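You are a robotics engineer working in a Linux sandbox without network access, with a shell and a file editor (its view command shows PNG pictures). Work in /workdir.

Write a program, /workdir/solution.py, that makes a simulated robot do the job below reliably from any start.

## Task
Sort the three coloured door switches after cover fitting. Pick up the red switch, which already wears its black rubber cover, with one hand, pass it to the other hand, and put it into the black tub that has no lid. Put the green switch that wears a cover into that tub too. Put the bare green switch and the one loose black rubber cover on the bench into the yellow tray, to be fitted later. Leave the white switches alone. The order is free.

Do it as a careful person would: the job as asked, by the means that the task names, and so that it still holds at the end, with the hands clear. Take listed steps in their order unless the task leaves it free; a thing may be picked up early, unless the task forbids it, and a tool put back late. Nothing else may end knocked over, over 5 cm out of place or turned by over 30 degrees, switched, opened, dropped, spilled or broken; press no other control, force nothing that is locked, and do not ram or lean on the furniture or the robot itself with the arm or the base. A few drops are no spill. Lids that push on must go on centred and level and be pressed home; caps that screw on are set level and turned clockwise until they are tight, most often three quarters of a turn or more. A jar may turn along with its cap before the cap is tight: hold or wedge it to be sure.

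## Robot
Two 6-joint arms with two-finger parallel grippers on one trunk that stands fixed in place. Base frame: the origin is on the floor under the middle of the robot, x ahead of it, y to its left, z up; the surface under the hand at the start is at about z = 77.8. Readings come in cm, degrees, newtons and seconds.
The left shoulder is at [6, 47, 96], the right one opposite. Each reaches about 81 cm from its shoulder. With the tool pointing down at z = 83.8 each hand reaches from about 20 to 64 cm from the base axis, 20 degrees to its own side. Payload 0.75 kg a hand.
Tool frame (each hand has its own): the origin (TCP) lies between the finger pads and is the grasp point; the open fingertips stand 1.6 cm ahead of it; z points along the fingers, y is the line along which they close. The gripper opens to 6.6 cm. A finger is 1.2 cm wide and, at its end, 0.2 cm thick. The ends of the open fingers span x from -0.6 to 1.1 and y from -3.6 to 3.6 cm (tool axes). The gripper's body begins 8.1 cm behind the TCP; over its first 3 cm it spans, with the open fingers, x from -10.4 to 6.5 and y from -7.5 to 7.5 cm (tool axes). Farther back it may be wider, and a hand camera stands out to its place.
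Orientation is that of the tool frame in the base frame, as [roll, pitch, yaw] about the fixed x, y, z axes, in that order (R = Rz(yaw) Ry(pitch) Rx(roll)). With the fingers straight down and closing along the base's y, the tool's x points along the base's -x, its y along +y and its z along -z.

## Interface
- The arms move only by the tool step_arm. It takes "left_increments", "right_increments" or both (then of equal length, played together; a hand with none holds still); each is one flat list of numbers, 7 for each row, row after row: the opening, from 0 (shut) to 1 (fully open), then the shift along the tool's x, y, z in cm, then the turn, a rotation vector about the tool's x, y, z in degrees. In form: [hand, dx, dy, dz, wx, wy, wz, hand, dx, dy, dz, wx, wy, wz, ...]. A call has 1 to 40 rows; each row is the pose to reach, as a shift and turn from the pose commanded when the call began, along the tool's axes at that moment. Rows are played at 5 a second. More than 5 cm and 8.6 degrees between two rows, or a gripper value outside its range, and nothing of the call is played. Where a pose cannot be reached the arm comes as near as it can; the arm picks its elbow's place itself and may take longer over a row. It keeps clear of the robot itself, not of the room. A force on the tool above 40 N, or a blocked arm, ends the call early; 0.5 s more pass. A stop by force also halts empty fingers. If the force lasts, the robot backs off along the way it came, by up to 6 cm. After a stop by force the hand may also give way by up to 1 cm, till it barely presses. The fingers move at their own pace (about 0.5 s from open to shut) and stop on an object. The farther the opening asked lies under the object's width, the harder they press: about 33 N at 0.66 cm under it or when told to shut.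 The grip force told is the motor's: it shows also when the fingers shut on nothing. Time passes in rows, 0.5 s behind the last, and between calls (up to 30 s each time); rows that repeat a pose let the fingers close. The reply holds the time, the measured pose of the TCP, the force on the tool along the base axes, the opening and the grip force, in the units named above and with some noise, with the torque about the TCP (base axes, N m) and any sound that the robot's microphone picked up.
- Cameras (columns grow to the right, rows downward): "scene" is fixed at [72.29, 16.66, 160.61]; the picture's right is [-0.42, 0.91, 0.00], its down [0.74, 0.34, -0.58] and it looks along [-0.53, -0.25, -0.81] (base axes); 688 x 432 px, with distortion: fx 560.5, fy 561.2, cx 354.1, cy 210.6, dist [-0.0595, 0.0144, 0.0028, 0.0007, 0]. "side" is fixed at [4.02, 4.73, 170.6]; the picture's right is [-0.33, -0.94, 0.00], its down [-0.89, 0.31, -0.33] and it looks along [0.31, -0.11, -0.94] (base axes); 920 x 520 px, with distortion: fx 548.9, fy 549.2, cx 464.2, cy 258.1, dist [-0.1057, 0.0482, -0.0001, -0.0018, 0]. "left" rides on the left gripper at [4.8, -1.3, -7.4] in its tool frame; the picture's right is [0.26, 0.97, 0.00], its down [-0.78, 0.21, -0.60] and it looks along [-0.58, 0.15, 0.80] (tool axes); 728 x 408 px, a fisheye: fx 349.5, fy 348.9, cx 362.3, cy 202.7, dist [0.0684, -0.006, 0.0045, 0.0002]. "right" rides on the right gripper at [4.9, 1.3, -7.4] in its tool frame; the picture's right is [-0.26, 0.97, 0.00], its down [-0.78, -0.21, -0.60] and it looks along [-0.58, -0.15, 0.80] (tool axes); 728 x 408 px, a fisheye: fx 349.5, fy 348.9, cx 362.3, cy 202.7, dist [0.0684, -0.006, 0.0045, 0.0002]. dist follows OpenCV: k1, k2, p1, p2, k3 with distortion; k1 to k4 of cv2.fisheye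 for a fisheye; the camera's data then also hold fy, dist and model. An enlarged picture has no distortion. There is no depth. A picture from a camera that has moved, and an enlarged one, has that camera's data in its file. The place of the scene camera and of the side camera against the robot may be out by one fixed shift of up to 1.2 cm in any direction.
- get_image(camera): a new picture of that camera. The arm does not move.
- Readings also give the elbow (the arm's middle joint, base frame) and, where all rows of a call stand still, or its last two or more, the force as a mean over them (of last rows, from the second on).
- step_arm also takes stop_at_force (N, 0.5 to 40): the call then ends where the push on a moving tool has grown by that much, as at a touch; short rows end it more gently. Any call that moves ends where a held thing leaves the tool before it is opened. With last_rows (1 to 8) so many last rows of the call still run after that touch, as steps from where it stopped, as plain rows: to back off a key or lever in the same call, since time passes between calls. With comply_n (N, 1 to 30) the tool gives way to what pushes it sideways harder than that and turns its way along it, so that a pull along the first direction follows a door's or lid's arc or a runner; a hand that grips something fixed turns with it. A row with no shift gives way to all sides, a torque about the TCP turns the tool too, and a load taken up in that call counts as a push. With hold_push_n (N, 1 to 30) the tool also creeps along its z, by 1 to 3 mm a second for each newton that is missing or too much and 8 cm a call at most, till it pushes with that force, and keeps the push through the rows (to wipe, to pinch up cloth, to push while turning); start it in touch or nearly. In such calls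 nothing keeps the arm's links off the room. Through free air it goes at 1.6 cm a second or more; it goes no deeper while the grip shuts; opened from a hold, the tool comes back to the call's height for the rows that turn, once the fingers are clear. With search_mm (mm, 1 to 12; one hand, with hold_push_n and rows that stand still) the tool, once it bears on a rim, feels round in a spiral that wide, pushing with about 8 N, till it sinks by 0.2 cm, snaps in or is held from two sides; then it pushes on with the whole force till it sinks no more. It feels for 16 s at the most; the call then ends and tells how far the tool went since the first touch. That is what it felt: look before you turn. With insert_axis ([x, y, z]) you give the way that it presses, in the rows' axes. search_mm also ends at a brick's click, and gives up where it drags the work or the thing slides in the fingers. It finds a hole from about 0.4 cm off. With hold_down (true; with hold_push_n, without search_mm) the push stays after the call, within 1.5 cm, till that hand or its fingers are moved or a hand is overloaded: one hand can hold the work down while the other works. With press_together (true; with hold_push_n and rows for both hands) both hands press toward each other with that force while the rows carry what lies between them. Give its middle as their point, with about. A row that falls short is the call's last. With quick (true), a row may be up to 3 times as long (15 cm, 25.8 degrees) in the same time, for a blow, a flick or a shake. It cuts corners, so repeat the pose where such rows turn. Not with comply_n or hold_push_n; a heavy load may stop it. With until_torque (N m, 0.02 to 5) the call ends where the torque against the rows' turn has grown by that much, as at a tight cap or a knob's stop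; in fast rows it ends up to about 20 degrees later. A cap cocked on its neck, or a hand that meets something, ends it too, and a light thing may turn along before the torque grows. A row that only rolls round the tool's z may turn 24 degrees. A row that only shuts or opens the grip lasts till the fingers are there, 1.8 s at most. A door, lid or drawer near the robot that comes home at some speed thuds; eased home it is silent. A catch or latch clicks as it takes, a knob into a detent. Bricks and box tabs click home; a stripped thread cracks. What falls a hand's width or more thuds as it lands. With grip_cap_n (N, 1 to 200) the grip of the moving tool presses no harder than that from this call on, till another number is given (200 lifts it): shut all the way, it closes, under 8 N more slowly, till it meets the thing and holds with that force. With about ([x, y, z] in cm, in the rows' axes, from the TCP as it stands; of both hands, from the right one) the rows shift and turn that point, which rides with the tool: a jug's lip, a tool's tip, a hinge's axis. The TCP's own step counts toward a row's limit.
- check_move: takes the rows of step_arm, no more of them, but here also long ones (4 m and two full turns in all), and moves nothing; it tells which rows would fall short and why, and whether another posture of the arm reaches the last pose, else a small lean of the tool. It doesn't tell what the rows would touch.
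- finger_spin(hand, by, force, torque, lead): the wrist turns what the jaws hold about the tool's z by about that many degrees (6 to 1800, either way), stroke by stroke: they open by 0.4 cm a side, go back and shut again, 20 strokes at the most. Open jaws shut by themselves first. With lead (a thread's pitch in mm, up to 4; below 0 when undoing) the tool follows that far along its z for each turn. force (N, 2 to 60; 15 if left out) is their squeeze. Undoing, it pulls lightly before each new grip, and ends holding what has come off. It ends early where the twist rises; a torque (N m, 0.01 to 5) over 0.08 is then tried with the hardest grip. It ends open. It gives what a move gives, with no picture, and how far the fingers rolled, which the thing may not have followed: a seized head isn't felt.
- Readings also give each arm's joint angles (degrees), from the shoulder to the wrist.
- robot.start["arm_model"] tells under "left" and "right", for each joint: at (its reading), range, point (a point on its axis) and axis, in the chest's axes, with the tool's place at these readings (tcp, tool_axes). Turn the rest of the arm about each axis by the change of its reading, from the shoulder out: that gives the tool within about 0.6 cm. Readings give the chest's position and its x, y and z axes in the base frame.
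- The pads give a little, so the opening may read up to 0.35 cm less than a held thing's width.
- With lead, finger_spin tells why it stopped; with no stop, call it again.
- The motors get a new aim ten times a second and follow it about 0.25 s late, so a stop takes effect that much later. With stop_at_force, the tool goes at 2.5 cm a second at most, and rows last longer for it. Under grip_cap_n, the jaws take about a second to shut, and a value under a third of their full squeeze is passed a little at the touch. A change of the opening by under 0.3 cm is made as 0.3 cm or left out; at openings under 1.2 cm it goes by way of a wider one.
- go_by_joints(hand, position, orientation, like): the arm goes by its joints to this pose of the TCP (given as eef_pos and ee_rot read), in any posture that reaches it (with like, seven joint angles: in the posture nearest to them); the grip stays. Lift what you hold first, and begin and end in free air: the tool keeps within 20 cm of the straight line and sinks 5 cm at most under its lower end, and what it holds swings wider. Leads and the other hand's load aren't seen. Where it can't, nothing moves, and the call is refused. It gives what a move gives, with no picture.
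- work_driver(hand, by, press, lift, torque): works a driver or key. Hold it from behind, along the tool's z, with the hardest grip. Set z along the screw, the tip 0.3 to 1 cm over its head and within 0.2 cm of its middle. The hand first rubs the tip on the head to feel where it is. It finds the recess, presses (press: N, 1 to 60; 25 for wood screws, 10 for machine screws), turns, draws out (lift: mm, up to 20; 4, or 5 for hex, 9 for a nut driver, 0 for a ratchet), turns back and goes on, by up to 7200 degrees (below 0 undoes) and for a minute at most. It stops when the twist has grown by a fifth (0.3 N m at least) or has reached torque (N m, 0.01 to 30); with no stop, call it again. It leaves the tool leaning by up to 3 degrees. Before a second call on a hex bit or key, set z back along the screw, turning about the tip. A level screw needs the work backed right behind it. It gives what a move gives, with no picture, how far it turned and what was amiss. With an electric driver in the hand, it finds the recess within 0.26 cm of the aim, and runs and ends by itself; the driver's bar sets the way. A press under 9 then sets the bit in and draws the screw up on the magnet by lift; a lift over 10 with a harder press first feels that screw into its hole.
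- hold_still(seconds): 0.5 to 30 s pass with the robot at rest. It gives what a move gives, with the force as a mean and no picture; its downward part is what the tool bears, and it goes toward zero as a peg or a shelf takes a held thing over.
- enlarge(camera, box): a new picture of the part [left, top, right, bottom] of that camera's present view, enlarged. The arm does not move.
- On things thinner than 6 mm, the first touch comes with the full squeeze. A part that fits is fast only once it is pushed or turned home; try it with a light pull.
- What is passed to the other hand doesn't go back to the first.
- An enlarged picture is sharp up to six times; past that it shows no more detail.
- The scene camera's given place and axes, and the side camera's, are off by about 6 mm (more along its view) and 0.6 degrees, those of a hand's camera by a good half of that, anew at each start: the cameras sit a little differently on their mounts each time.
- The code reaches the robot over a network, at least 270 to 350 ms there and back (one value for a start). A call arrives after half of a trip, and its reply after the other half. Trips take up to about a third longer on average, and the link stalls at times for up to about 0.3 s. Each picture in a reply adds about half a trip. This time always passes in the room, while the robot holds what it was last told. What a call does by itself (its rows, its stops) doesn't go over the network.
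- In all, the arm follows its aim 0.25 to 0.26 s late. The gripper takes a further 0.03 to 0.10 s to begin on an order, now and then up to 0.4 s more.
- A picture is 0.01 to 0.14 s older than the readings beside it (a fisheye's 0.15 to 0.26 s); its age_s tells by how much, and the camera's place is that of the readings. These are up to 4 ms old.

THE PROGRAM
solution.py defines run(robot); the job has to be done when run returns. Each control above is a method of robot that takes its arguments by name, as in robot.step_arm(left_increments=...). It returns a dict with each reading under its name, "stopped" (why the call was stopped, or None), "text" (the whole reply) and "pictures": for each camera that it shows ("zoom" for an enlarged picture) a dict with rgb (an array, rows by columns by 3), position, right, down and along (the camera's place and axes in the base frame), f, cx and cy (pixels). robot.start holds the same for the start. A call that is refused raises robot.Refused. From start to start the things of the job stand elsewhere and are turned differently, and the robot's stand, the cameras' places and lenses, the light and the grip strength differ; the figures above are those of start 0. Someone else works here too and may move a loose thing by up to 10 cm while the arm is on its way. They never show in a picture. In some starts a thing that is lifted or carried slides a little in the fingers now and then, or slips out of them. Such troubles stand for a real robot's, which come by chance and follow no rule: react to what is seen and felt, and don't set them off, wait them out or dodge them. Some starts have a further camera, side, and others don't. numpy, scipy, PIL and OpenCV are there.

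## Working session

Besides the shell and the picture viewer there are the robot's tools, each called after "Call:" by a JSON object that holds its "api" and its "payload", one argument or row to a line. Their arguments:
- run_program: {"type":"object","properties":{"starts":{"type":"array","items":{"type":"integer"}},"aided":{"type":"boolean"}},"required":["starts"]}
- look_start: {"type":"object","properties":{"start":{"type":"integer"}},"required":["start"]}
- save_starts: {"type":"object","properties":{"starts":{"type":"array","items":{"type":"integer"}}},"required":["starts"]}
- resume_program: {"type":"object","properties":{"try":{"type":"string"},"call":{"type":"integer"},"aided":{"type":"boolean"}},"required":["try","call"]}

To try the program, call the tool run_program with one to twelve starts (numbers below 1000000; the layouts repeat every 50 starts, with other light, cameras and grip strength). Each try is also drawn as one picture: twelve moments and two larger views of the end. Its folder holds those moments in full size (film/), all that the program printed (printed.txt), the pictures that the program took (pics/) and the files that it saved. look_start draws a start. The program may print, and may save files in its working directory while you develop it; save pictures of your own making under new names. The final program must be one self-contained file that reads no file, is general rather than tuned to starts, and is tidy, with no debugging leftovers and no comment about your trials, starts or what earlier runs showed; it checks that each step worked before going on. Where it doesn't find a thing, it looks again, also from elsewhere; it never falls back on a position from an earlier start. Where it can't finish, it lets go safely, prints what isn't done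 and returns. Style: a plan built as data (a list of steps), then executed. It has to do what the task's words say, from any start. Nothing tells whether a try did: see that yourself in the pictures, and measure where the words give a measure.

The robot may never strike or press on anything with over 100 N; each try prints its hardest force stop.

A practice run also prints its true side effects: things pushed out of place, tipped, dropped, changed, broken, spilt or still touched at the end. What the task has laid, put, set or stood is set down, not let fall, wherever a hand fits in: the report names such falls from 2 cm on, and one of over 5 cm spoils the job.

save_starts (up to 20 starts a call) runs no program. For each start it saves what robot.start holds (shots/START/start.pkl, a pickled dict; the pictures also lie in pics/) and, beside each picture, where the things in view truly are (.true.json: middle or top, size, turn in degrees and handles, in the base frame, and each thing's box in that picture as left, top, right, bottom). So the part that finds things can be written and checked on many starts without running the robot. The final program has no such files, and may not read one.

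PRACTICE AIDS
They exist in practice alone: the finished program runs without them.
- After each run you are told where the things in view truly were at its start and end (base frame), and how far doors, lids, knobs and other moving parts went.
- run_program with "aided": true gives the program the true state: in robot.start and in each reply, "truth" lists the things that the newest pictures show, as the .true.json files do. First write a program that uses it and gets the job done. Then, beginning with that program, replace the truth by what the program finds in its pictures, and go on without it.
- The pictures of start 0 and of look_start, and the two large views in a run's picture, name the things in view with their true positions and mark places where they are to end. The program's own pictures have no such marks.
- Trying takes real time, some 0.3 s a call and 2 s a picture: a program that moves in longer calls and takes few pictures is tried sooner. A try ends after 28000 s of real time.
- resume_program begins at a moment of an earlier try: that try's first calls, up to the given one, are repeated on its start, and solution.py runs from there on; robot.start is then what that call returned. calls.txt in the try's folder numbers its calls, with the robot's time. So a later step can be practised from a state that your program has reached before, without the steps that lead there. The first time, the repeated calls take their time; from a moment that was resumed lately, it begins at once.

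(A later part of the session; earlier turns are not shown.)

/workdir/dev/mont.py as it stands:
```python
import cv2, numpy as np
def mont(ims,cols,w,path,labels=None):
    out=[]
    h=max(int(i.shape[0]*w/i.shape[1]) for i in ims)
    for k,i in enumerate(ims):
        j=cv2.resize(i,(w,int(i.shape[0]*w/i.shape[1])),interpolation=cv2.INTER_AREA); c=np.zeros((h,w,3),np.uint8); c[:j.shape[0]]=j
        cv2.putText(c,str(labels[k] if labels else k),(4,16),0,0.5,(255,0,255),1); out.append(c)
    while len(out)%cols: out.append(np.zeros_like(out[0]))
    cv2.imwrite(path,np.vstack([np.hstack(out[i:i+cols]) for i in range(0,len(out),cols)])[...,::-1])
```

Call:
{"api": "run_program", "payload": {
  "starts": [0]
}}

```text
start 0: the program ran to its end; ended at 436 s after 220 calls; force stops 1, the hardest at 42 N; side effects: none; picture: runs/006_start0/film.png
truly, at the start (base frame, cm): red master switch middle [36.1, -23.4, 78.9], turned -90.0 degrees; upper black tub middle [45.5, -4.1, 81.1], turned -90.0 degrees; green master switch middle [45.1, -21.4, 78.9], turned -90.0 degrees; green master switch middle [31.2, 5.6, 78.6], turned -90.0 degrees; yellow rework tray middle [32.0, 19.4, 80.0], turned 5.0 degrees; rubber cover middle [30.0, -4.4, 78.6], turned -90.0 degrees; switch plunger middle [29.3, 7.0, 78.7], slid to 0.0 (shut 0.0, open 0.8); cover's boot middle [30.0, -3.0, 79.6], slid to 0.0 (shut 0.0, open 0.4); cover's boot middle [33.4, -22.0, 78.9], slid to 0.0 (shut 0.0, open 0.4); rubber cover middle [34.4, -23.4, 78.9], turned -90.0 degrees; rubber cover middle [43.4, -21.4, 78.9], turned -90.0 degrees
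truly, at the end (base frame, cm): red master switch middle [42.7, -7.9, 80.5], turned 100.0 degrees; upper black tub middle [45.5, -4.2, 81.1], turned -90.0 degrees; green master switch middle [43.0, -3.2, 79.2], turned -88.0 degrees; green master switch middle [35.0, 19.1, 79.0], turned 25.0 degrees; yellow rework tray middle [32.0, 19.4, 80.0], turned 5.0 degrees; rubber cover middle [29.4, 19.6, 79.0], turned -99.0 degrees; cover's boot middle [29.6, 21.0, 80.0], slid to 0.0 (shut 0.0, open 0.4); switch plunger middle [34.6, 16.7, 79.1], slid to 0.0 (shut 0.0, open 0.8); bare door switch middle [55.4, -41.8, 79.8], turned -52.0 degrees; switch plunger middle [56.5, -37.6, 78.9], slid to 0.0 (shut 0.0, open 0.8); rubber cover middle [42.3, -8.4, 79.0], turned 100.0 degrees; bare door switch middle [58.7, -36.7, 78.8], turned 75.0 degrees; bare door switch middle [59.9, -33.7, 80.8], turned 90.0 degrees; bare door switch middle [57.5, -40.1, 78.8], turned 169.0 degrees; bare door switch middle [58.3, -32.1, 78.8], turned 70.0 degrees; bare door switch middle [59.2, -38.1, 80.2], turned -103.0 degrees
truly, parts that move: switch plunger slides from 0 (shut) to 8 (open) mm: 0 at the start, 0 to 0.1 on the way, 0 at the end; cover's boot slides from 0 (shut) to 4 (open) mm: 0 at the start, 0 to 0.3 on the way, 0 at the end
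4]    #82 measure_container tray sc 0.88 seen 1.00 at [30.85 19.45 80.14] x [ 1.    0.09 -0.  ] y [-0.09  1.    0.  ]
[ 411.4]    #83 measure_container tub sc 0.90 seen 1.00 at [44.53 -4.02 80.93] x [1.   0.01 0.  ] y [-0.01  1.   -0.01]
[ 411.4]    #84 measure_lying red switch sc 0.58 seen 0.50 at [41.95 -8.36 77.39] x [ 0.14 -0.97  0.19] y [0.97 0.18 0.19]
pick red switch: no hand that may take the red switch reaches it
[ 416.4] ===== pick red switch tub
[ 416.4]    #85 measure_container tray sc 0.88 seen 1.00 at [30.86 19.45 80.14] x [ 1.    0.09 -0.  ] y [-0.09  1.    0.  ]
[ 416.4]    #86 measure_container tub sc 0.91 seen 1.00 at [44.53 -4.02 80.93] x [1.   0.01 0.  ] y [-0.01  1.   -0.01]
[ 416.4]    #87 measure_lying red switch sc 0.56 seen 0.49 at [41.83 -8.34 77.26] x [ 0.19 -0.97  0.17] y [0.96 0.22 0.17]
pick red switch: no hand that may take the red switch reaches it
[ 421.4] ===== pick red switch tub
[ 421.4]    #88 measure_container tray sc 0.88 seen 1.00 at [30.85 19.45 80.14] x [ 1.    0.09 -0.  ] y [-0.09  1.    0.  ]
[ 421.4]    #89 measure_container tub sc 0.89 seen 1.00 at [44.53 -4.03 80.93] x [1. 0. 0.] y [-0.    1.   -0.01]
[ 421.4]    #90 measure_lying red switch sc 0.57 seen 0.49 at [41.83 -8.34 77.26] x [ 0.19 -0.97  0.17] y [0.96 0.22 0.17]
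pick red switch: no hand that may take the red switch reaches it
[ 426.3] ===== pick red switch tub
[ 426.3]    #91 measure_container tray sc 0.88 seen 1.00 at [30.85 19.45 80.14] x [ 1.    0.09 -0.  ] y [-0.09  1.    0.  ]
[ 426.3]    #92 measure_container tub sc 0.89 seen 1.00 at [44.53 -4.02 80.93] x [-1. -0. -0.] y [ 0.   -1.    0.01]
[ 426.3]    #93 measure_lying red switch sc 0.58 seen 0.49 at [41.82 -8.34 77.25] x [ 0.19 -0.97  0.17] y [0.96 0.22 0.17]
pick red switch: no hand that may take the red switch reaches it
[ 431.2] ===== pick red switch tub
[ 431.2]    #94 measure_container tray sc 0.88 seen 1.00 at [30.85 19.45 80.14] x [ 1.    0.09 -0.  ] y [-0.09  1.    0.  ]
[ 431.2]    #95 measure_container tub sc 0.90 seen 1.00 at [44.53 -4.03 80.93] x [1. 0. 0.] y [-0.    1.   -0.01]
[ 431.2]    #96 measure_lying red switch sc 0.58 seen 0.49 at [41.83 -8.34 77.27] x [ 0.19 -0.97  0.17] y [0.96 0.22 0.17]
pick red switch: no hand that may take the red switch reaches it
[ 436.2] ===== inspect covered green switch tub
[ 436.2] ===== inspect bare green switch tray
[ 436.2] ===== inspect loose cover tray
[ 436.2] ===== clear_hands
NOT DONE: pick red switch
[ 436.2] calls 220 pics 87 cpu 33
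```

```bash
cd /workdir && head -170 runs/006_start0/printed.txt | cut -c1-330
```

```text
[   0.0] cameras ['scene', 'right', 'left', 'side']
[   0.0] ===== prepare
[   7.6]    left opening 2.5 -> 2.41 force 0.1 F [10.9, -6.5, 5.9] [0.0, -1.8, -1.4]
[   7.6]    calib left 0.80 [-0.36  0.16  0.52]
[  15.0]    right opening 2.5 -> 2.41 force 0.1 F [7.4, -4.6, 3.4] [8.2, 5.5, 5.5]
[  15.0]    calib right 0.90 [ 0.83  0.07 -0.61]
[  15.0] ===== pick bare green switch tray
[  15.0]    #1 measure_container tray sc 0.93 seen 1.00 at [30.81 19.44 80.14] x [ 1.    0.09 -0.  ] y [-0.09  1.    0.  ]
[  15.0]    #2 measure_container tub sc 0.88 seen 1.00 at [44.48 -3.98 80.93] x [1. 0. 0.] y [-0.    1.   -0.01]
[  15.0]    #3 measure_lying covered green switch sc 0.82 seen 1.00 at [ 42.85 -21.94  77.12] x [-0.01  1.   -0.02] y [-1.   -0.01 -0.  ]
[  15.0]    #4 measure_lying bare green switch sc 0.41 seen 0.86 at [ 43.4  -21.42  78.18] x [-0.01  1.   -0.01] y [-1.   -0.01 -0.  ]
[  15.0]    #5 measure_lying covered green switch sc 0.21 seen 1.00 at [29.71  5.67 79.25] x [ 0.09 -0.12 -0.99] y [ 0.03 -0.99  0.12]
[  15.0]    #6 measure_lying bare green switch sc 0.74 seen 1.00 at [29.21  5.63 78.1 ] x [-0.01  1.   -0.1 ] y [-1.   -0.01 -0.  ]
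[  37.6]    #7 measure_lying covered green switch sc 0.19 seen 1.00 at [30.31  4.37 78.56] x [-0.06  0.99 -0.09] y [-1.   -0.05  0.08]
[  37.6]    #8 measure_lying bare green switch sc 0.73 seen 1.00 at [30.59  4.36 78.38] x [-0.06  0.99 -0.08] y [-1.   -0.07 -0.02]
[  37.6]    #9 refine tub sc 0.97 seen 0.24 at [46.02 -4.24 81.29] moved [0.16 1.01 0.07] rot [-1. -0.  3.]
[  37.6]    #10 refine tray sc 0.96 seen 0.08 at [32.06 19.24 80.46] moved [-0.13  1.07  0.04] rot [ 0. -0.  2.]
[  42.7]    left opening 4.3 -> 4.33 force 0.1 F [-6.7, 10.0, 0.9] [3.4, 2.7, 0.0]
[  46.1]    grasp left body axis [1. 0. 0.] along [ 0.    0.21 -0.98] q [  54.2    40.13   82.6    13.29   59.91 -129.54]
[  48.0]    left at [32.32  5.89 85.2 ] err [ 0.08 -0.02  0.02] rot 0.4 F [2.6, -0.7, 5.4]
[  48.0]    #11 measure_again bare green switch sc 0.76 seen 1.00 at [30.44  4.53 78.54] moved [-0.15  0.16  0.16] rot [-0.  0. -0.]
[  52.8]    left at [31.62  5.71 81.99] err [ 0.14 -0.07  0.09] rot 0.4 F [-4.9, 5.3, 3.8]
[  52.8]    #12 measure_again bare green switch sc 0.77 seen 1.00 at [30.32  4.66 78.6 ] moved [-0.12  0.14  0.06] rot [0. 0. 0.]
[  57.0]    left at [30.9   5.58 79.75] err [ 0.   -0.1   0.23] rot 0.5 F [-11.8, 13.0, 7.5]
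[  57.0]    #13 measure_again bare green switch sc 0.72 seen 1.00 at [30.31  4.78 78.7 ] moved [-0.01  0.12  0.09] rot [1. 0. 0.]
[  57.0]    left at [30.92  5.66 79.74] err [ 0.03 -0.12  0.12] rot 1.4 F [-11.8, 13.0, 7.5]
[  61.8]    left opening 0.0 -> 2.29 force 15.2 F [-4.3, 6.6, 9.2] [2.0, 1.1, 0.3]
[  64.7]    #14 measure_again bare green switch sc 0.73 seen 0.48 at [30.35  5.   87.14] moved [0.14 0.12 0.33] rot [-0.  2. -0.]
[  64.7] ===== put bare green switch tray
[  76.0]    #15 measure_container tray sc 0.97 seen 0.41 at [30.81 19.54 80.06] x [ 1.    0.08 -0.  ] y [-0.08  1.    0.  ]
[  76.0]    #16 measure_container tray sc 0.75 seen 0.52 at [32.27 19.67 80.09] x [0.99 0.12 0.  ] y [-0.12  0.99  0.  ]
[  83.2]    #17 measure_container tray sc 0.93 seen 1.00 at [30.81 19.44 80.14] x [ 1.    0.09 -0.  ] y [-0.09  1.    0.  ]
[  89.4]    #18 refine tray sc 0.82 seen 0.40 at [31.84 18.35 80.09] moved [-0.35  0.18 -0.32] rot [-0. -1.  2.]
[  89.4]    #19 measure_again bare green switch sc 0.84 seen 0.52 at [35.17 17.75 87.35] moved [-0.01  0.03  0.05] rot [2. 1. 1.]
[  92.3]    set_down [34.   17.49 80.02] z [ 0.  0. -1.] q [ 46.54  26.16 106.4   -0.01  47.47 -13.49]
[  96.9]    left at [33.82 17.33 81.46] err [-0.18 -0.16 -0.06] rot 0.1 F [2.6, -1.3, 6.7]
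[ 100.7]    left at [34.08 17.44 80.27] err [ 0.08 -0.05  0.25] rot 0.5 F [-6.6, 5.1, 11.5]
[ 102.3]    left opening 3.7 -> 3.66 force 0.1 F [-9.7, 8.9, 5.5] [0.5, 1.5, 0.3]
[ 110.5]    #20 refine tray sc 0.96 seen 0.56 at [32.39 18.34 80.13] moved [ 0.2   0.17 -0.29] rot [-1. -2.  2.]
[ 110.5]    #21 measure_lying covered green switch sc 0.21 seen 1.00 at [35.81 17.01 78.85] x [-0.89 -0.44  0.12] y [ 0.45 -0.88  0.14]
[ 110.5]    #22 measure_lying bare green switch sc 0.76 seen 1.00 at [35.76 16.96 77.92] x [-0.87 -0.49 -0.04] y [ 0.48 -0.87  0.15]
[ 110.5] ===== pick loose cover tray
[ 120.6]    #23 measure_container tray sc 0.91 seen 1.00 at [30.85 19.45 80.13] x [ 1.    0.09 -0.  ] y [-0.09  1.    0.  ]
[ 120.6]    #24 measure_container tub sc 0.88 seen 1.00 at [44.48 -3.98 80.93] x [-1. -0. -0.] y [ 0.   -1.    0.01]
[ 120.6]    #25 measure_lying loose cover sc 0.90 seen 1.00 at [28.46 -4.47 77.87] x [-0.01  1.   -0.01] y [-0.05  0.01  1.  ]
[ 130.4]    #26 measure_lying loose cover sc 0.97 seen 0.83 at [30.1  -6.16 77.84] x [-0.08  0.99  0.11] y [ 0.07  0.12 -0.99]
[ 130.4]    #27 refine tub sc 0.90 seen 0.47 at [45.82 -5.55 81.41] moved [-0.04 -0.3   0.2 ] rot [-0. -2.  2.]
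[ 130.4]    #28 refine tray sc 0.00 seen 0.00 at [32.23 18.18 80.41] moved [0. 0. 0.] rot [0. 0. 0.]
[ 134.4]    left opening 4.1 -> 4.07 force 0.0 F [-3.4, 9.3, 1.9] [-0.5, -0.3, -0.3]
[ 138.3]    grasp left middle axis [0. 0. 1.] along [-0.32  0.95  0.  ] q [ 65.9   49.6   64.51  -0.34  53.05 -20.37]
[ 141.5]    left at [29.33 -5.39 85.3 ] err [-0.11 -0.2   0.29] rot 0.0 F [-8.4, 22.1, 0.4]
[ 141.5]    #29 measure_again loose cover sc 0.97 seen 0.89 at [29.59 -5.9  77.68] moved [-0.51  0.26 -0.16] rot [ 0.  1. -0.]
[ 144.8]    left at [29.4  -5.66 81.45] err [ 0.07 -0.02  0.  ] rot 0.2 F [-8.8, 18.6, 3.4]
[ 144.8]    #30 measure_again loose cover sc 0.98 seen 0.86 at [29.52 -5.83 77.76] moved [-0.07  0.07  0.08] rot [-1.  0.  0.]
[ 149.3]    left at [29.56 -6.21 80.06] err [ 0.1  -0.16  0.97] rot 0.8 F [-2.4, 10.3, 25.7]
[ 149.3]    #31 measure_again loose cover sc 0.99 seen 0.87 at [29.47 -5.84 77.74] moved [-0.05 -0.01 -0.02] rot [-0.  0. -0.]
[ 152.0]    left at [29.59 -6.2  80.03] err [ 0.18 -0.16  0.96] rot 0.4 F [-5.3, 15.1, 33.7]
[ 153.1]    STOPPED call 70 stopped in row 1 (left hand): the force on the tool passed its limit at 42 N (the readings are from after the stop); the commanded pose is now the measured one | clock: 153.1
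left_eef_pos: [29.4, -6.17, 80.05]
left_ee_rot: [177.0, 13.5, 93.1]
left_ft_force: [-3.9, 9.3, 1.1]
left_mean force: [-6.02, 14.4, 33.57]
left_moment: [-0.28, -0.14, -0.08]
left_gripper_width: 3.66
left_grasp_force: 1.0
left_joint angles: [65.5, 47.4, 0.0, 67.2, 2.6, 51.8, -22.4]
left_elbow: [16.8, 23.2, 111.9]
right_eef_pos: [29.83, -34.31, 105.85]
right_ee_rot: [179.5, 0.8, 180.0]
right_ft_force: [0.3, -0.4, -0.7]
right_mean force: [0.17, 0.05, 0.19]
right_moment: [0.02, -0.02, -0.02]
right_gripper_width: 2.41
right_grasp_force: 0.1
right_joint angles: [28.0, -17.5, 0.0, 108.5, 
[ 156.9]    left opening 0.0 -> 2.18 force 16.6 F [-3.8, 9.1, 0.2] [0.8, 0.3, -0.7]
[ 160.0]    #32 measure_again loose cover sc 0.93 seen 0.56 at [29.83 -5.72 88.09] moved [-0.01  0.18  0.19] rot [-2.  1.  0.]
[ 160.0] ===== put loose cover tray
[ 164.8]    #33 measure_container tray sc 0.86 seen 0.55 at [30.86 19.49 80.1 ] x [1.   0.09 0.  ] y [-0.09  1.    0.  ]
[ 164.8]    #34 refine tray sc 0.67 seen 0.39 at [32.03 18.82 80.09] moved [-0.21  0.6  -0.29] rot [-1. -1.  3.]
[ 164.8]    #35 measure_again loose cover sc 0.85 seen 0.57 at [28.9  17.74 87.8 ] moved [-0.01  0.02 -0.02] rot [-0. -0.  0.]
[ 168.5]    set_down [29.45 17.49 80.76] z [-0.21  0.   -0.98] q [ 46.95  25.4  107.02  10.49  56.3  -49.58]
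[ 171.8]    left at [29.37 17.3  82.46] err [-0.08 -0.19  0.2 ] rot 0.3 F [3.2, -0.2, 6.5]
[ 174.3]    left at [29.38 17.5  80.74] err [-0.07  0.01 -0.02] rot 0.2 F [1.8, -2.8, 5.8]
[ 175.9]    left opening 3.5 -> 3.48 force 0.1 F [-2.4, 1.2, 3.9] [-0.3, -0.6, 0.7]
[ 182.7]    #36 refine tray sc 0.93 seen 0.86 at [32.31 18.56 80.39] moved [0.07 0.33 0.01] rot [-2. -1.  3.]
[ 182.7]    #37 measure_lying loose cover sc 0.89 seen 1.00 at [29.74 18.28 79.05] x [0.09 1.   0.02] y [-0.05 -0.01  1.  ]
[ 182.7] ===== pick covered green switch tub
[ 191.9]    #38 measure_container tray sc 0.89 seen 1.00 at [30.85 19.45 80.14] x [ 1.    0.09 -0.  ] y [-0.09  1.    0.  ]
[ 191.9]    #39 measure_container tub sc 0.88 seen 1.00 at [44.48 -3.98 80.93] x [1. 0. 0.] y [-0.    1.   -0.01]
[ 191.9]    #40 measure_lying covered green switch sc 0.82 seen 1.00 at [ 42.84 -21.94  77.1 ] x [-0.01  1.   -0.02] y [-1.   -0.01 -0.01]
[ 191.9]    #41 measure_lying bare green switch sc 0.44 seen 0.85 at [ 43.59 -21.16  78.73] x [-0.01  1.   -0.  ] y [-1.   -0.01 -0.  ]
[ 202.9]    #42 measure_lying covered green switch sc 0.88 seen 0.98 at [ 44.43 -21.64  78.65] x [-0.02  1.   -0.04] y [-1.   -0.02  0.  ]
[ 202.9]    #43 measure_lying bare green switch sc 0.40 seen 1.00 at [ 45.8  -20.03  79.41] x [-0.13  0.04 -0.99] y [-0.02  1.    0.04]
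[ 202.9]    #44 refine tub sc 1.00 seen 0.08 at [45.41 -2.31 82.57] moved [-0.65  1.38  0.09] rot [-0. -0.  1.]
[ 202.9]    #45 refine tray sc 0.00 seen 0.00 at [32.44 19.75 81.69] moved [0. 0. 0.] rot [0. 0. 0.]
[ 208.0]    right opening 4.3 -> 4.29 force 0.1 F [5.0, -3.1, -1.7] [11.6, 7.9, -2.2]
[ 211.8]    grasp right body axis [1. 0. 0.] along [ 0.    0.21 -0.98] q [31.73 44.81 73.86  4.46 73.08 28.96]
[ 213.5]    right at [ 47.04 -20.46  85.08] err [-0.01 -0.03  0.04] rot 0.7 F [4.0, 2.8, 5.4]
[ 213.5]    #46 measure_again covered green switch sc 0.85 seen 0.99 at [ 44.36 -21.67  78.77] moved [-0.07 -0.03  0.12] rot [ 0.  3. -0.]
[ 216.7]    right at [ 46.31 -20.69  81.73] err [-0.06 -0.05  0.07] rot 0.4 F [3.8, 3.3, 5.0]
[ 216.7]    #47 measure_again covered green switch sc 0.86 seen 1.00 at [ 44.41 -21.62  78.8 ] moved [0.05 0.06 0.03] rot [ 0. -2.  0.]
[ 219.6]    right at [ 45.83 -20.57  79.38] err [0.06 0.1  0.06] rot 0.5 F [7.6, 3.1, 9.8]
[ 219.6]    #48 measure_again covered green switch sc 0.84 seen 0.97 at [ 44.43 -21.59  78.83] moved [0.02 0.03 0.03] rot [-0. -0. -0.]
[ 219.6]    right at [ 45.82 -20.57  79.39] err [0.03 0.07 0.05] rot 0.9 F [7.6, 3.1, 9.8]
[ 224.2]    right opening 0.0 -> 2.26 force 15.1 F [3.6, -2.8, -0.4] [9.5, 6.7, 7.2]
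[ 227.1]    #49 measure_again covered green switch sc 0.87 seen 0.79 at [ 44.27 -21.55  87.71] moved [-0.08 -0.03  0.12] rot [-1.  2. -0.]
[ 227.1] ===== put covered green switch tub
[ 231.3]    #50 measure_container tub sc 0.71 seen 0.65 at [44.24 -4.36 81.01] x [-1.    0.07  0.  ] y [-0.07 -1.    0.  ]
[ 231.3]    #51 refine tub sc 0.55 seen 0.41 at [45.45 -3.63 82.06] moved [-0.38  0.42 -0.5 ] rot [0. 2. 3.]
[ 231.3]    #52 measure_again covered green switch sc 0.87 seen 0.72 at [42.58 -3.63 88.57] moved [-0.07 -0.04  0.09] rot [-3. -0. -2.]
[ 236.2]    set_down [42.9  -2.86 81.95] z [ 0.15  0.15 -0.98] q [50.53 45.55 66.5  -1.34 56.04 51.1 ]
[ 240.7]    right at [43.11 -2.96 83.69] err [ 0.21 -0.1   0.24] rot 0.3 F [-6.7, -7.2, 1.9]
[ 244.7]    right at [43.14 -3.03 81.8 ] err [ 0.24 -0.17 -0.15] rot 0.4 F [-3.7, -3.3, -6.1]
[ 246.5]    right opening 3.7 -> 3.66 force 0.0 F [3.1, -1.4, 0.5] [9.9, 13.0, -4.7]
[ 253.0]    #53 refine tub sc 0.96 seen 0.81 at [45.34 -4.37 81.12] moved [-0.49 -0.31 -1.44] rot [-1. -1.  5.]
[ 253.0]    #54 measure_lying covered green switch sc 0.89 seen 0.74 at [42.54 -3.72 78.91] x [-0.    1.   -0.02] y [-1. -0. -0.]
[ 253.0]    #55 measure_lying bare green switch sc 0.38 seen 1.00 at [44.03 -2.14 79.46] x [ 0.01  0.03 -1.  ] y [-0.    1.    0.03]
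[ 253.0] ===== pick red switch tub
[ 260.8]    #56 measure_container tray sc 0.88 seen 1.00 at [30.85 19.45 80.14] x [ 1.    0.09 -0.  ] y [-0.09  1.    0.  ]
[ 260.8]    #57 measure_container tub sc 0.89 seen 1.00 at [44.47 -3.99 80.92] x [1. 0. 0.] y [-0.    1.   -0.01]
[ 260.8]    #58 measure_lying red switch sc 0.77 seen 1.00 at [ 33.71 -23.99  77.25] x [-0.02  1.   -0.02] y [-1.   -0.02  0.  ]
[ 272.9]    #59 measure_lying red switch sc 0.87 seen 0.98 at [ 35.3  -23.45  78.29] x [-0.03  1.    0.01] y [-1.   -0.03  0.01]
[ 272.9]    #60 refine tub sc 0.92 seen 0.64 at [44.96 -5.22 81.01] moved [-1.09 -1.78 -0.96] rot [-3. -1. -1.]
[ 272.9]    #61 refine tray sc 0.04 seen 1.00 at [31.42 20.79 81.45] moved [-1.02  0.79  0.27] rot [-1.  0. -0.]
[ 277.8]    right opening 2.6 -> 2.59 force 0.0 F [1.6, 0.0, 0.7] [5.4, 1.2, -5.1]
[ 281.5]    grasp right tab axis [0. 1. 0.] along [ 0.21  0.   -0.98] q [ 31.54  19.78 122.37  20.13  33.83 -76.49]
[ 283.2]    right at [ 34.88 -26.09  84.9 ] err [-0.02  0.06  0.03] rot 0.5 F [3.1, 0.6, 5.7]
[ 283.2]    #62 measure_again red switch sc 0.91 seen 0.79 at [ 35.32 -23.46  78.45] moved [ 0.03 -0.02  0.15] rot [0. 0. 0.]
[ 288.0]    right at [ 34.85 -25.54  81.68] err [-0.01 -0.11  0.08] rot 0.4 F [7.8, 5.6, -7.4]
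[ 288.0]    #63 measure_again red switch sc 0.90 seen 0.70 at [ 35.32 -23.49  78.69] moved [-0.   -0.03  0.24] rot [-2. -0. -0.]
[ 292.3]    right at [ 34.98 -24.75  79.46] err [0.17 0.14 0.02] rot 0.7 F [8.5, 6.1, 8.1]
[ 292.3]    #64 measure_again red switch sc 0.82 seen 0.70 at [ 35.34 -23.55  78.78] moved [ 0.02 -0.06  0.09] rot [-1.  0. -0.]
[ 292.3]    right at [ 35.   -24.88  79.43] err [ 0.17  0.06 -0.12] rot 1.1 F [8.5, 6.1, 8.1]
[ 297.1]    right opening 0.0 -> 0.7 force 25.4 F [0.5, -0.2, -0.5] [2.2, 4.2, 7.9]
[ 300.1]    #65 measure_again red switch sc 0.86 seen 0.20 at [ 35.59 -23.47  87.89] moved [ 0.21 -0.03  0.04] rot [ 0. -4. -4.]
[ 300.1] ===== hand_over red switch tub
[ 306.4]    #66 measure_again red switch sc 0.73 seen 0.25 at [30.05 -0.15 88.6 ] moved [ 0.07 -0.11 -0.03] rot [-1. -2.  1.]
[ 309.6]    left opening 3.2 -> 3.29 force 0.1 F [-0.8, 1.8, -3.9] [-4.2, -6.7, 0.9]
[ 318.5]    #67 measure_again red switch sc 0.84 seen 0.87 at [30.85  0.02 88.61] moved [0.8  0.17 0.01] rot [1. 4. 6.]
[ 318.5]    grasp left body axis [0. 0. 1.] along [-1.  0.  0.] q [ 50.39  20.31 110.75  84.06  26.17 -17.44]
[ 322.3]    left at [31.73  6.44 93.67] err [0.04 0.07 0.04] rot 0.3 F [-9.4, 9.3, 2.0]
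[ 322.3]    #68 measure_again red switch sc 0.89 seen 0.93 at [30.58 -0.29 88.75] moved [-0.27 -0.31  0.13] rot [-1.  1. -0.]
[ 327.0]    left at [31.84  3.46 91.46] err [ 0.11  0.1  -0.06] rot 0.3 F [-1.0, -3.1, 5.7]
[ 327.0]    #69 measure_again red switch sc 0.86 seen 0.95 at [30.37 -0.21 88.68] moved [-0.2   0.08 -0.06] rot [0. 0. 0.]
[ 329.9]    left at [31.57  1.47 89.85] err [-0.11 -0.01 -0.07] rot 0.5 F [-6.6, 10.9, 4.0]
[ 329.9]    #70 measure_again red switch sc 0.86 seen 0.92 at [30.24 -0.16 88.72] moved [-0.13  0.05  0.04] rot [0. 1. 0.]
[ 329.9]    left at [31.56  1.44 89.86] err [ 0.01 -0.09 -0.1 ] rot 0.7 F [-6.6, 10.9, 4.0]
[ 334.4]    left opening 0.0 -> 1.29 force 15.8 F [-2.5, 6.9, 5.1] [-1.1, -2.8, 3.2]
[ 336.1]    right opening 2.0 -> 2.0 force 0.2 F [-2.7, 6.1, 4.5] [1.8, 2.1, 2.3]
[ 353.0]    #71 measure_again red switch sc 0.87 seen 0.66 at [30.24 -0.25 88.58] moved [-0.08 -0.01 -0.05] rot [ 0.  1. -1.]
[ 353.0] ===== put red switch tub
[ 365.0]    #72 measure_container tub sc 0.66 seen 0.46 at [43.78 -4.65 80.99] x [ 0.99  0.11 -0.  ] y [-0.11  0.99  0.  ]
[ 365.0]    #73 measure_container tub sc 1.00 seen 0.59 at [45.6  -4.2  81.03] x [ 1.   -0.02  0.  ] y [0.02 1.   0.  ]
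[ 365.0]    #74 refine tub sc 1.00 seen 0.31 at [45.33 -5.13 81.59] moved [-0.27 -0.93  0.56] rot [-1. -1.  3.]
[ 365.0]    #75 measure_again red switch sc 0.86 seen 0.56 at [42.28 -7.03 88.91] moved [-0.   -0.   -0.02] rot [-0.  0. -0.]
[ 370.7]    set_down [41.78 -4.72 81.96] z [-0.   -0.41 -0.91] q [ 50.64  53.61  53.44  18.32  55.32 132.46]
[ 375.6]    left at [41.68 -4.88 83.39] err [-0.1  -0.16 -0.07] rot 0.4 F [-17.8, 22.5, 0.5]
[ 379.8]    left at [41.86 -4.95 82.59] err [ 0.08 -0.23  0.63] rot 0.9 F [-7.0, 7.7, 10.5]
[ 381.5]    left opening 2.7 -> 2.66 force 0.0 F [-3.7, 3.6, 3.4] [2.7, 1.4, -0.6]
[ 394.6]    #76 refine tub sc 0.85 seen 0.64 at [45.22 -5.35 81.57] moved [-0.38 -1.15  0.54] rot [-2. -2.  4.]
[ 394.6]    #77 measure_lying red switch sc 0.36 seen 0.60 at [41.56 -9.86 80.57] x [ 0.29 -0.94  0.15] y [-0.95 -0.3  -0.02]
[ 394.6]    #78 measure_lying red switch sc 0.12 seen 0.59 at [ 43.17 -14.8   78.71] x [0.71 0.61 0.36] y [ 0.28  0.22 -0.93]
[ 400.2]    #79 refine tub sc 0.96 seen 0.84 at [45.22 -5.53 81.66] moved [-0.38 -1.33  0.63] rot [-2. -3.  4.]
[ 400.2]    #80 measure_lying red switch sc 0.36 seen 0.57 at [ 41.92 -10.18  80.2 ] x [ 0.31 -0.95  0.09] y [-0.95 -0.31  0.02]
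[ 400.2]    #81 measure_lying red switch sc 0.13 seen 0.48 at [ 45.7  -12.02  78.82] x [-0.99  0.11  0.01] y [-0.11 -0.99 -0.02]
put red switch: the red switch is not seen in the tub
[ 405.9] ===== pick red switch tub
[ 411.4]    #82 measure_container tray sc 0.88 seen 1.00 at [30.85 19.45 80.14] x [ 1.    0.09 -0.  ] y [-0.09  1.    0.  ]
[ 411.4]    #83 measure_container tub sc 0.90 seen 1.00 at [44.53 -4.02 80.93] x [1.   0.01 0.  ] y [-0.01  1.   -0.01]
```

View /workdir/runs/006_start0/film.png

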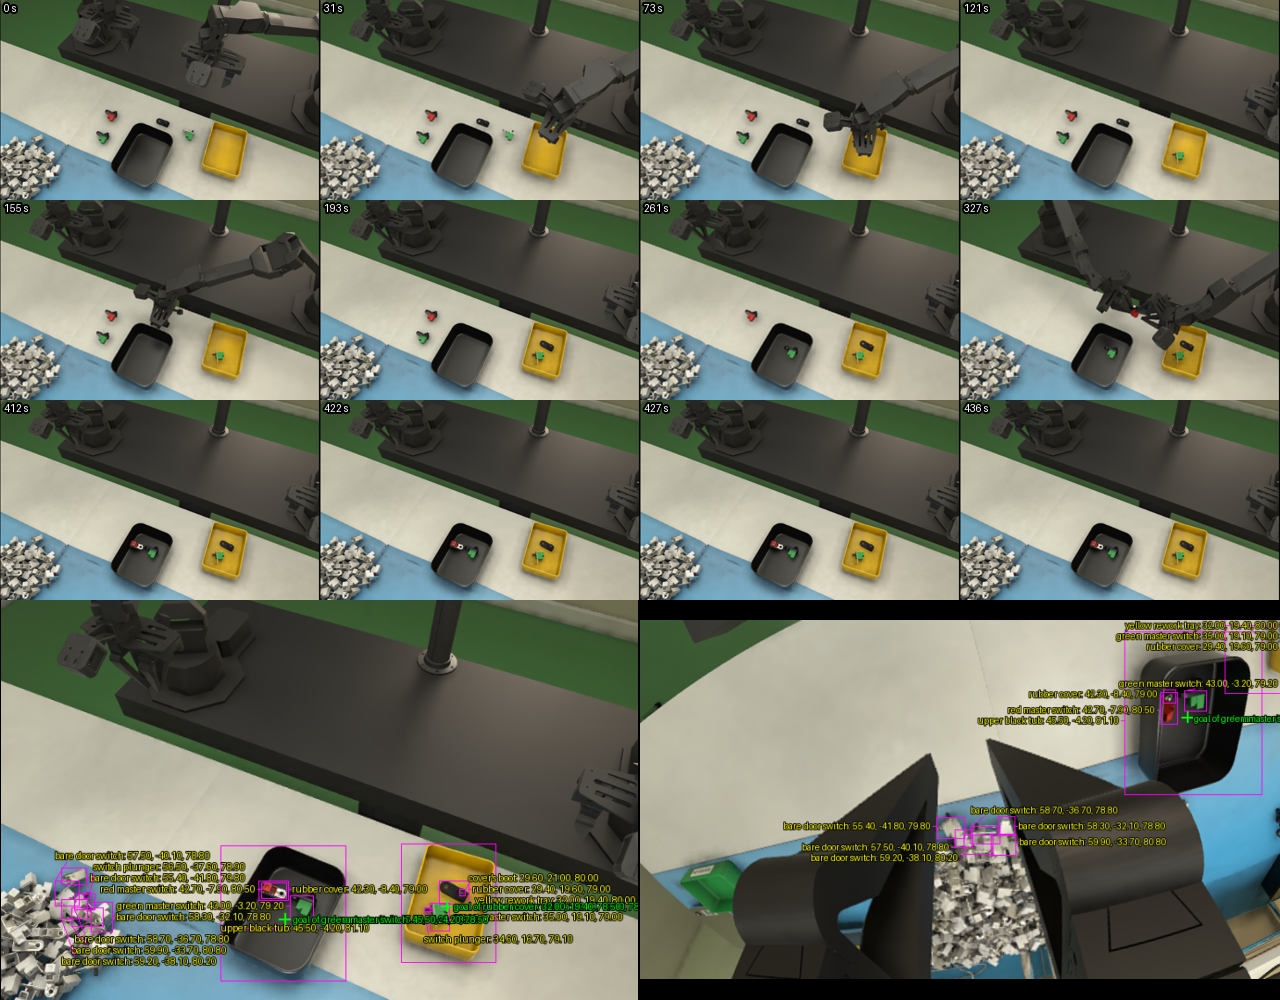

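```bash
cd /workdir && cat > dev/show.py <<'E'
import sys,cv2
sys.path.insert(0,'/workdir/dev')
from mont import mont
import glob
run=glob.glob(f'/workdir/runs/{sys.argv[1]}')[0]; ns=[int(x) for x in sys.argv[2:]]
ims=[cv2.imread(f'{run}/fit_{n:03d}.jpg')[...,::-1] for n in ns]
cols=4 if len(ns)>6 else 3 if len(ns)>4 else 2 if len(ns)>1 else 1
mont(ims,cols,min(1700//cols,728),'/workdir/view/a.png',ns)
E
python3 dev/show.py 006_start0 3 26 30 32 48 51 65 67 70 77 78 84
```

```text
(no output)
```

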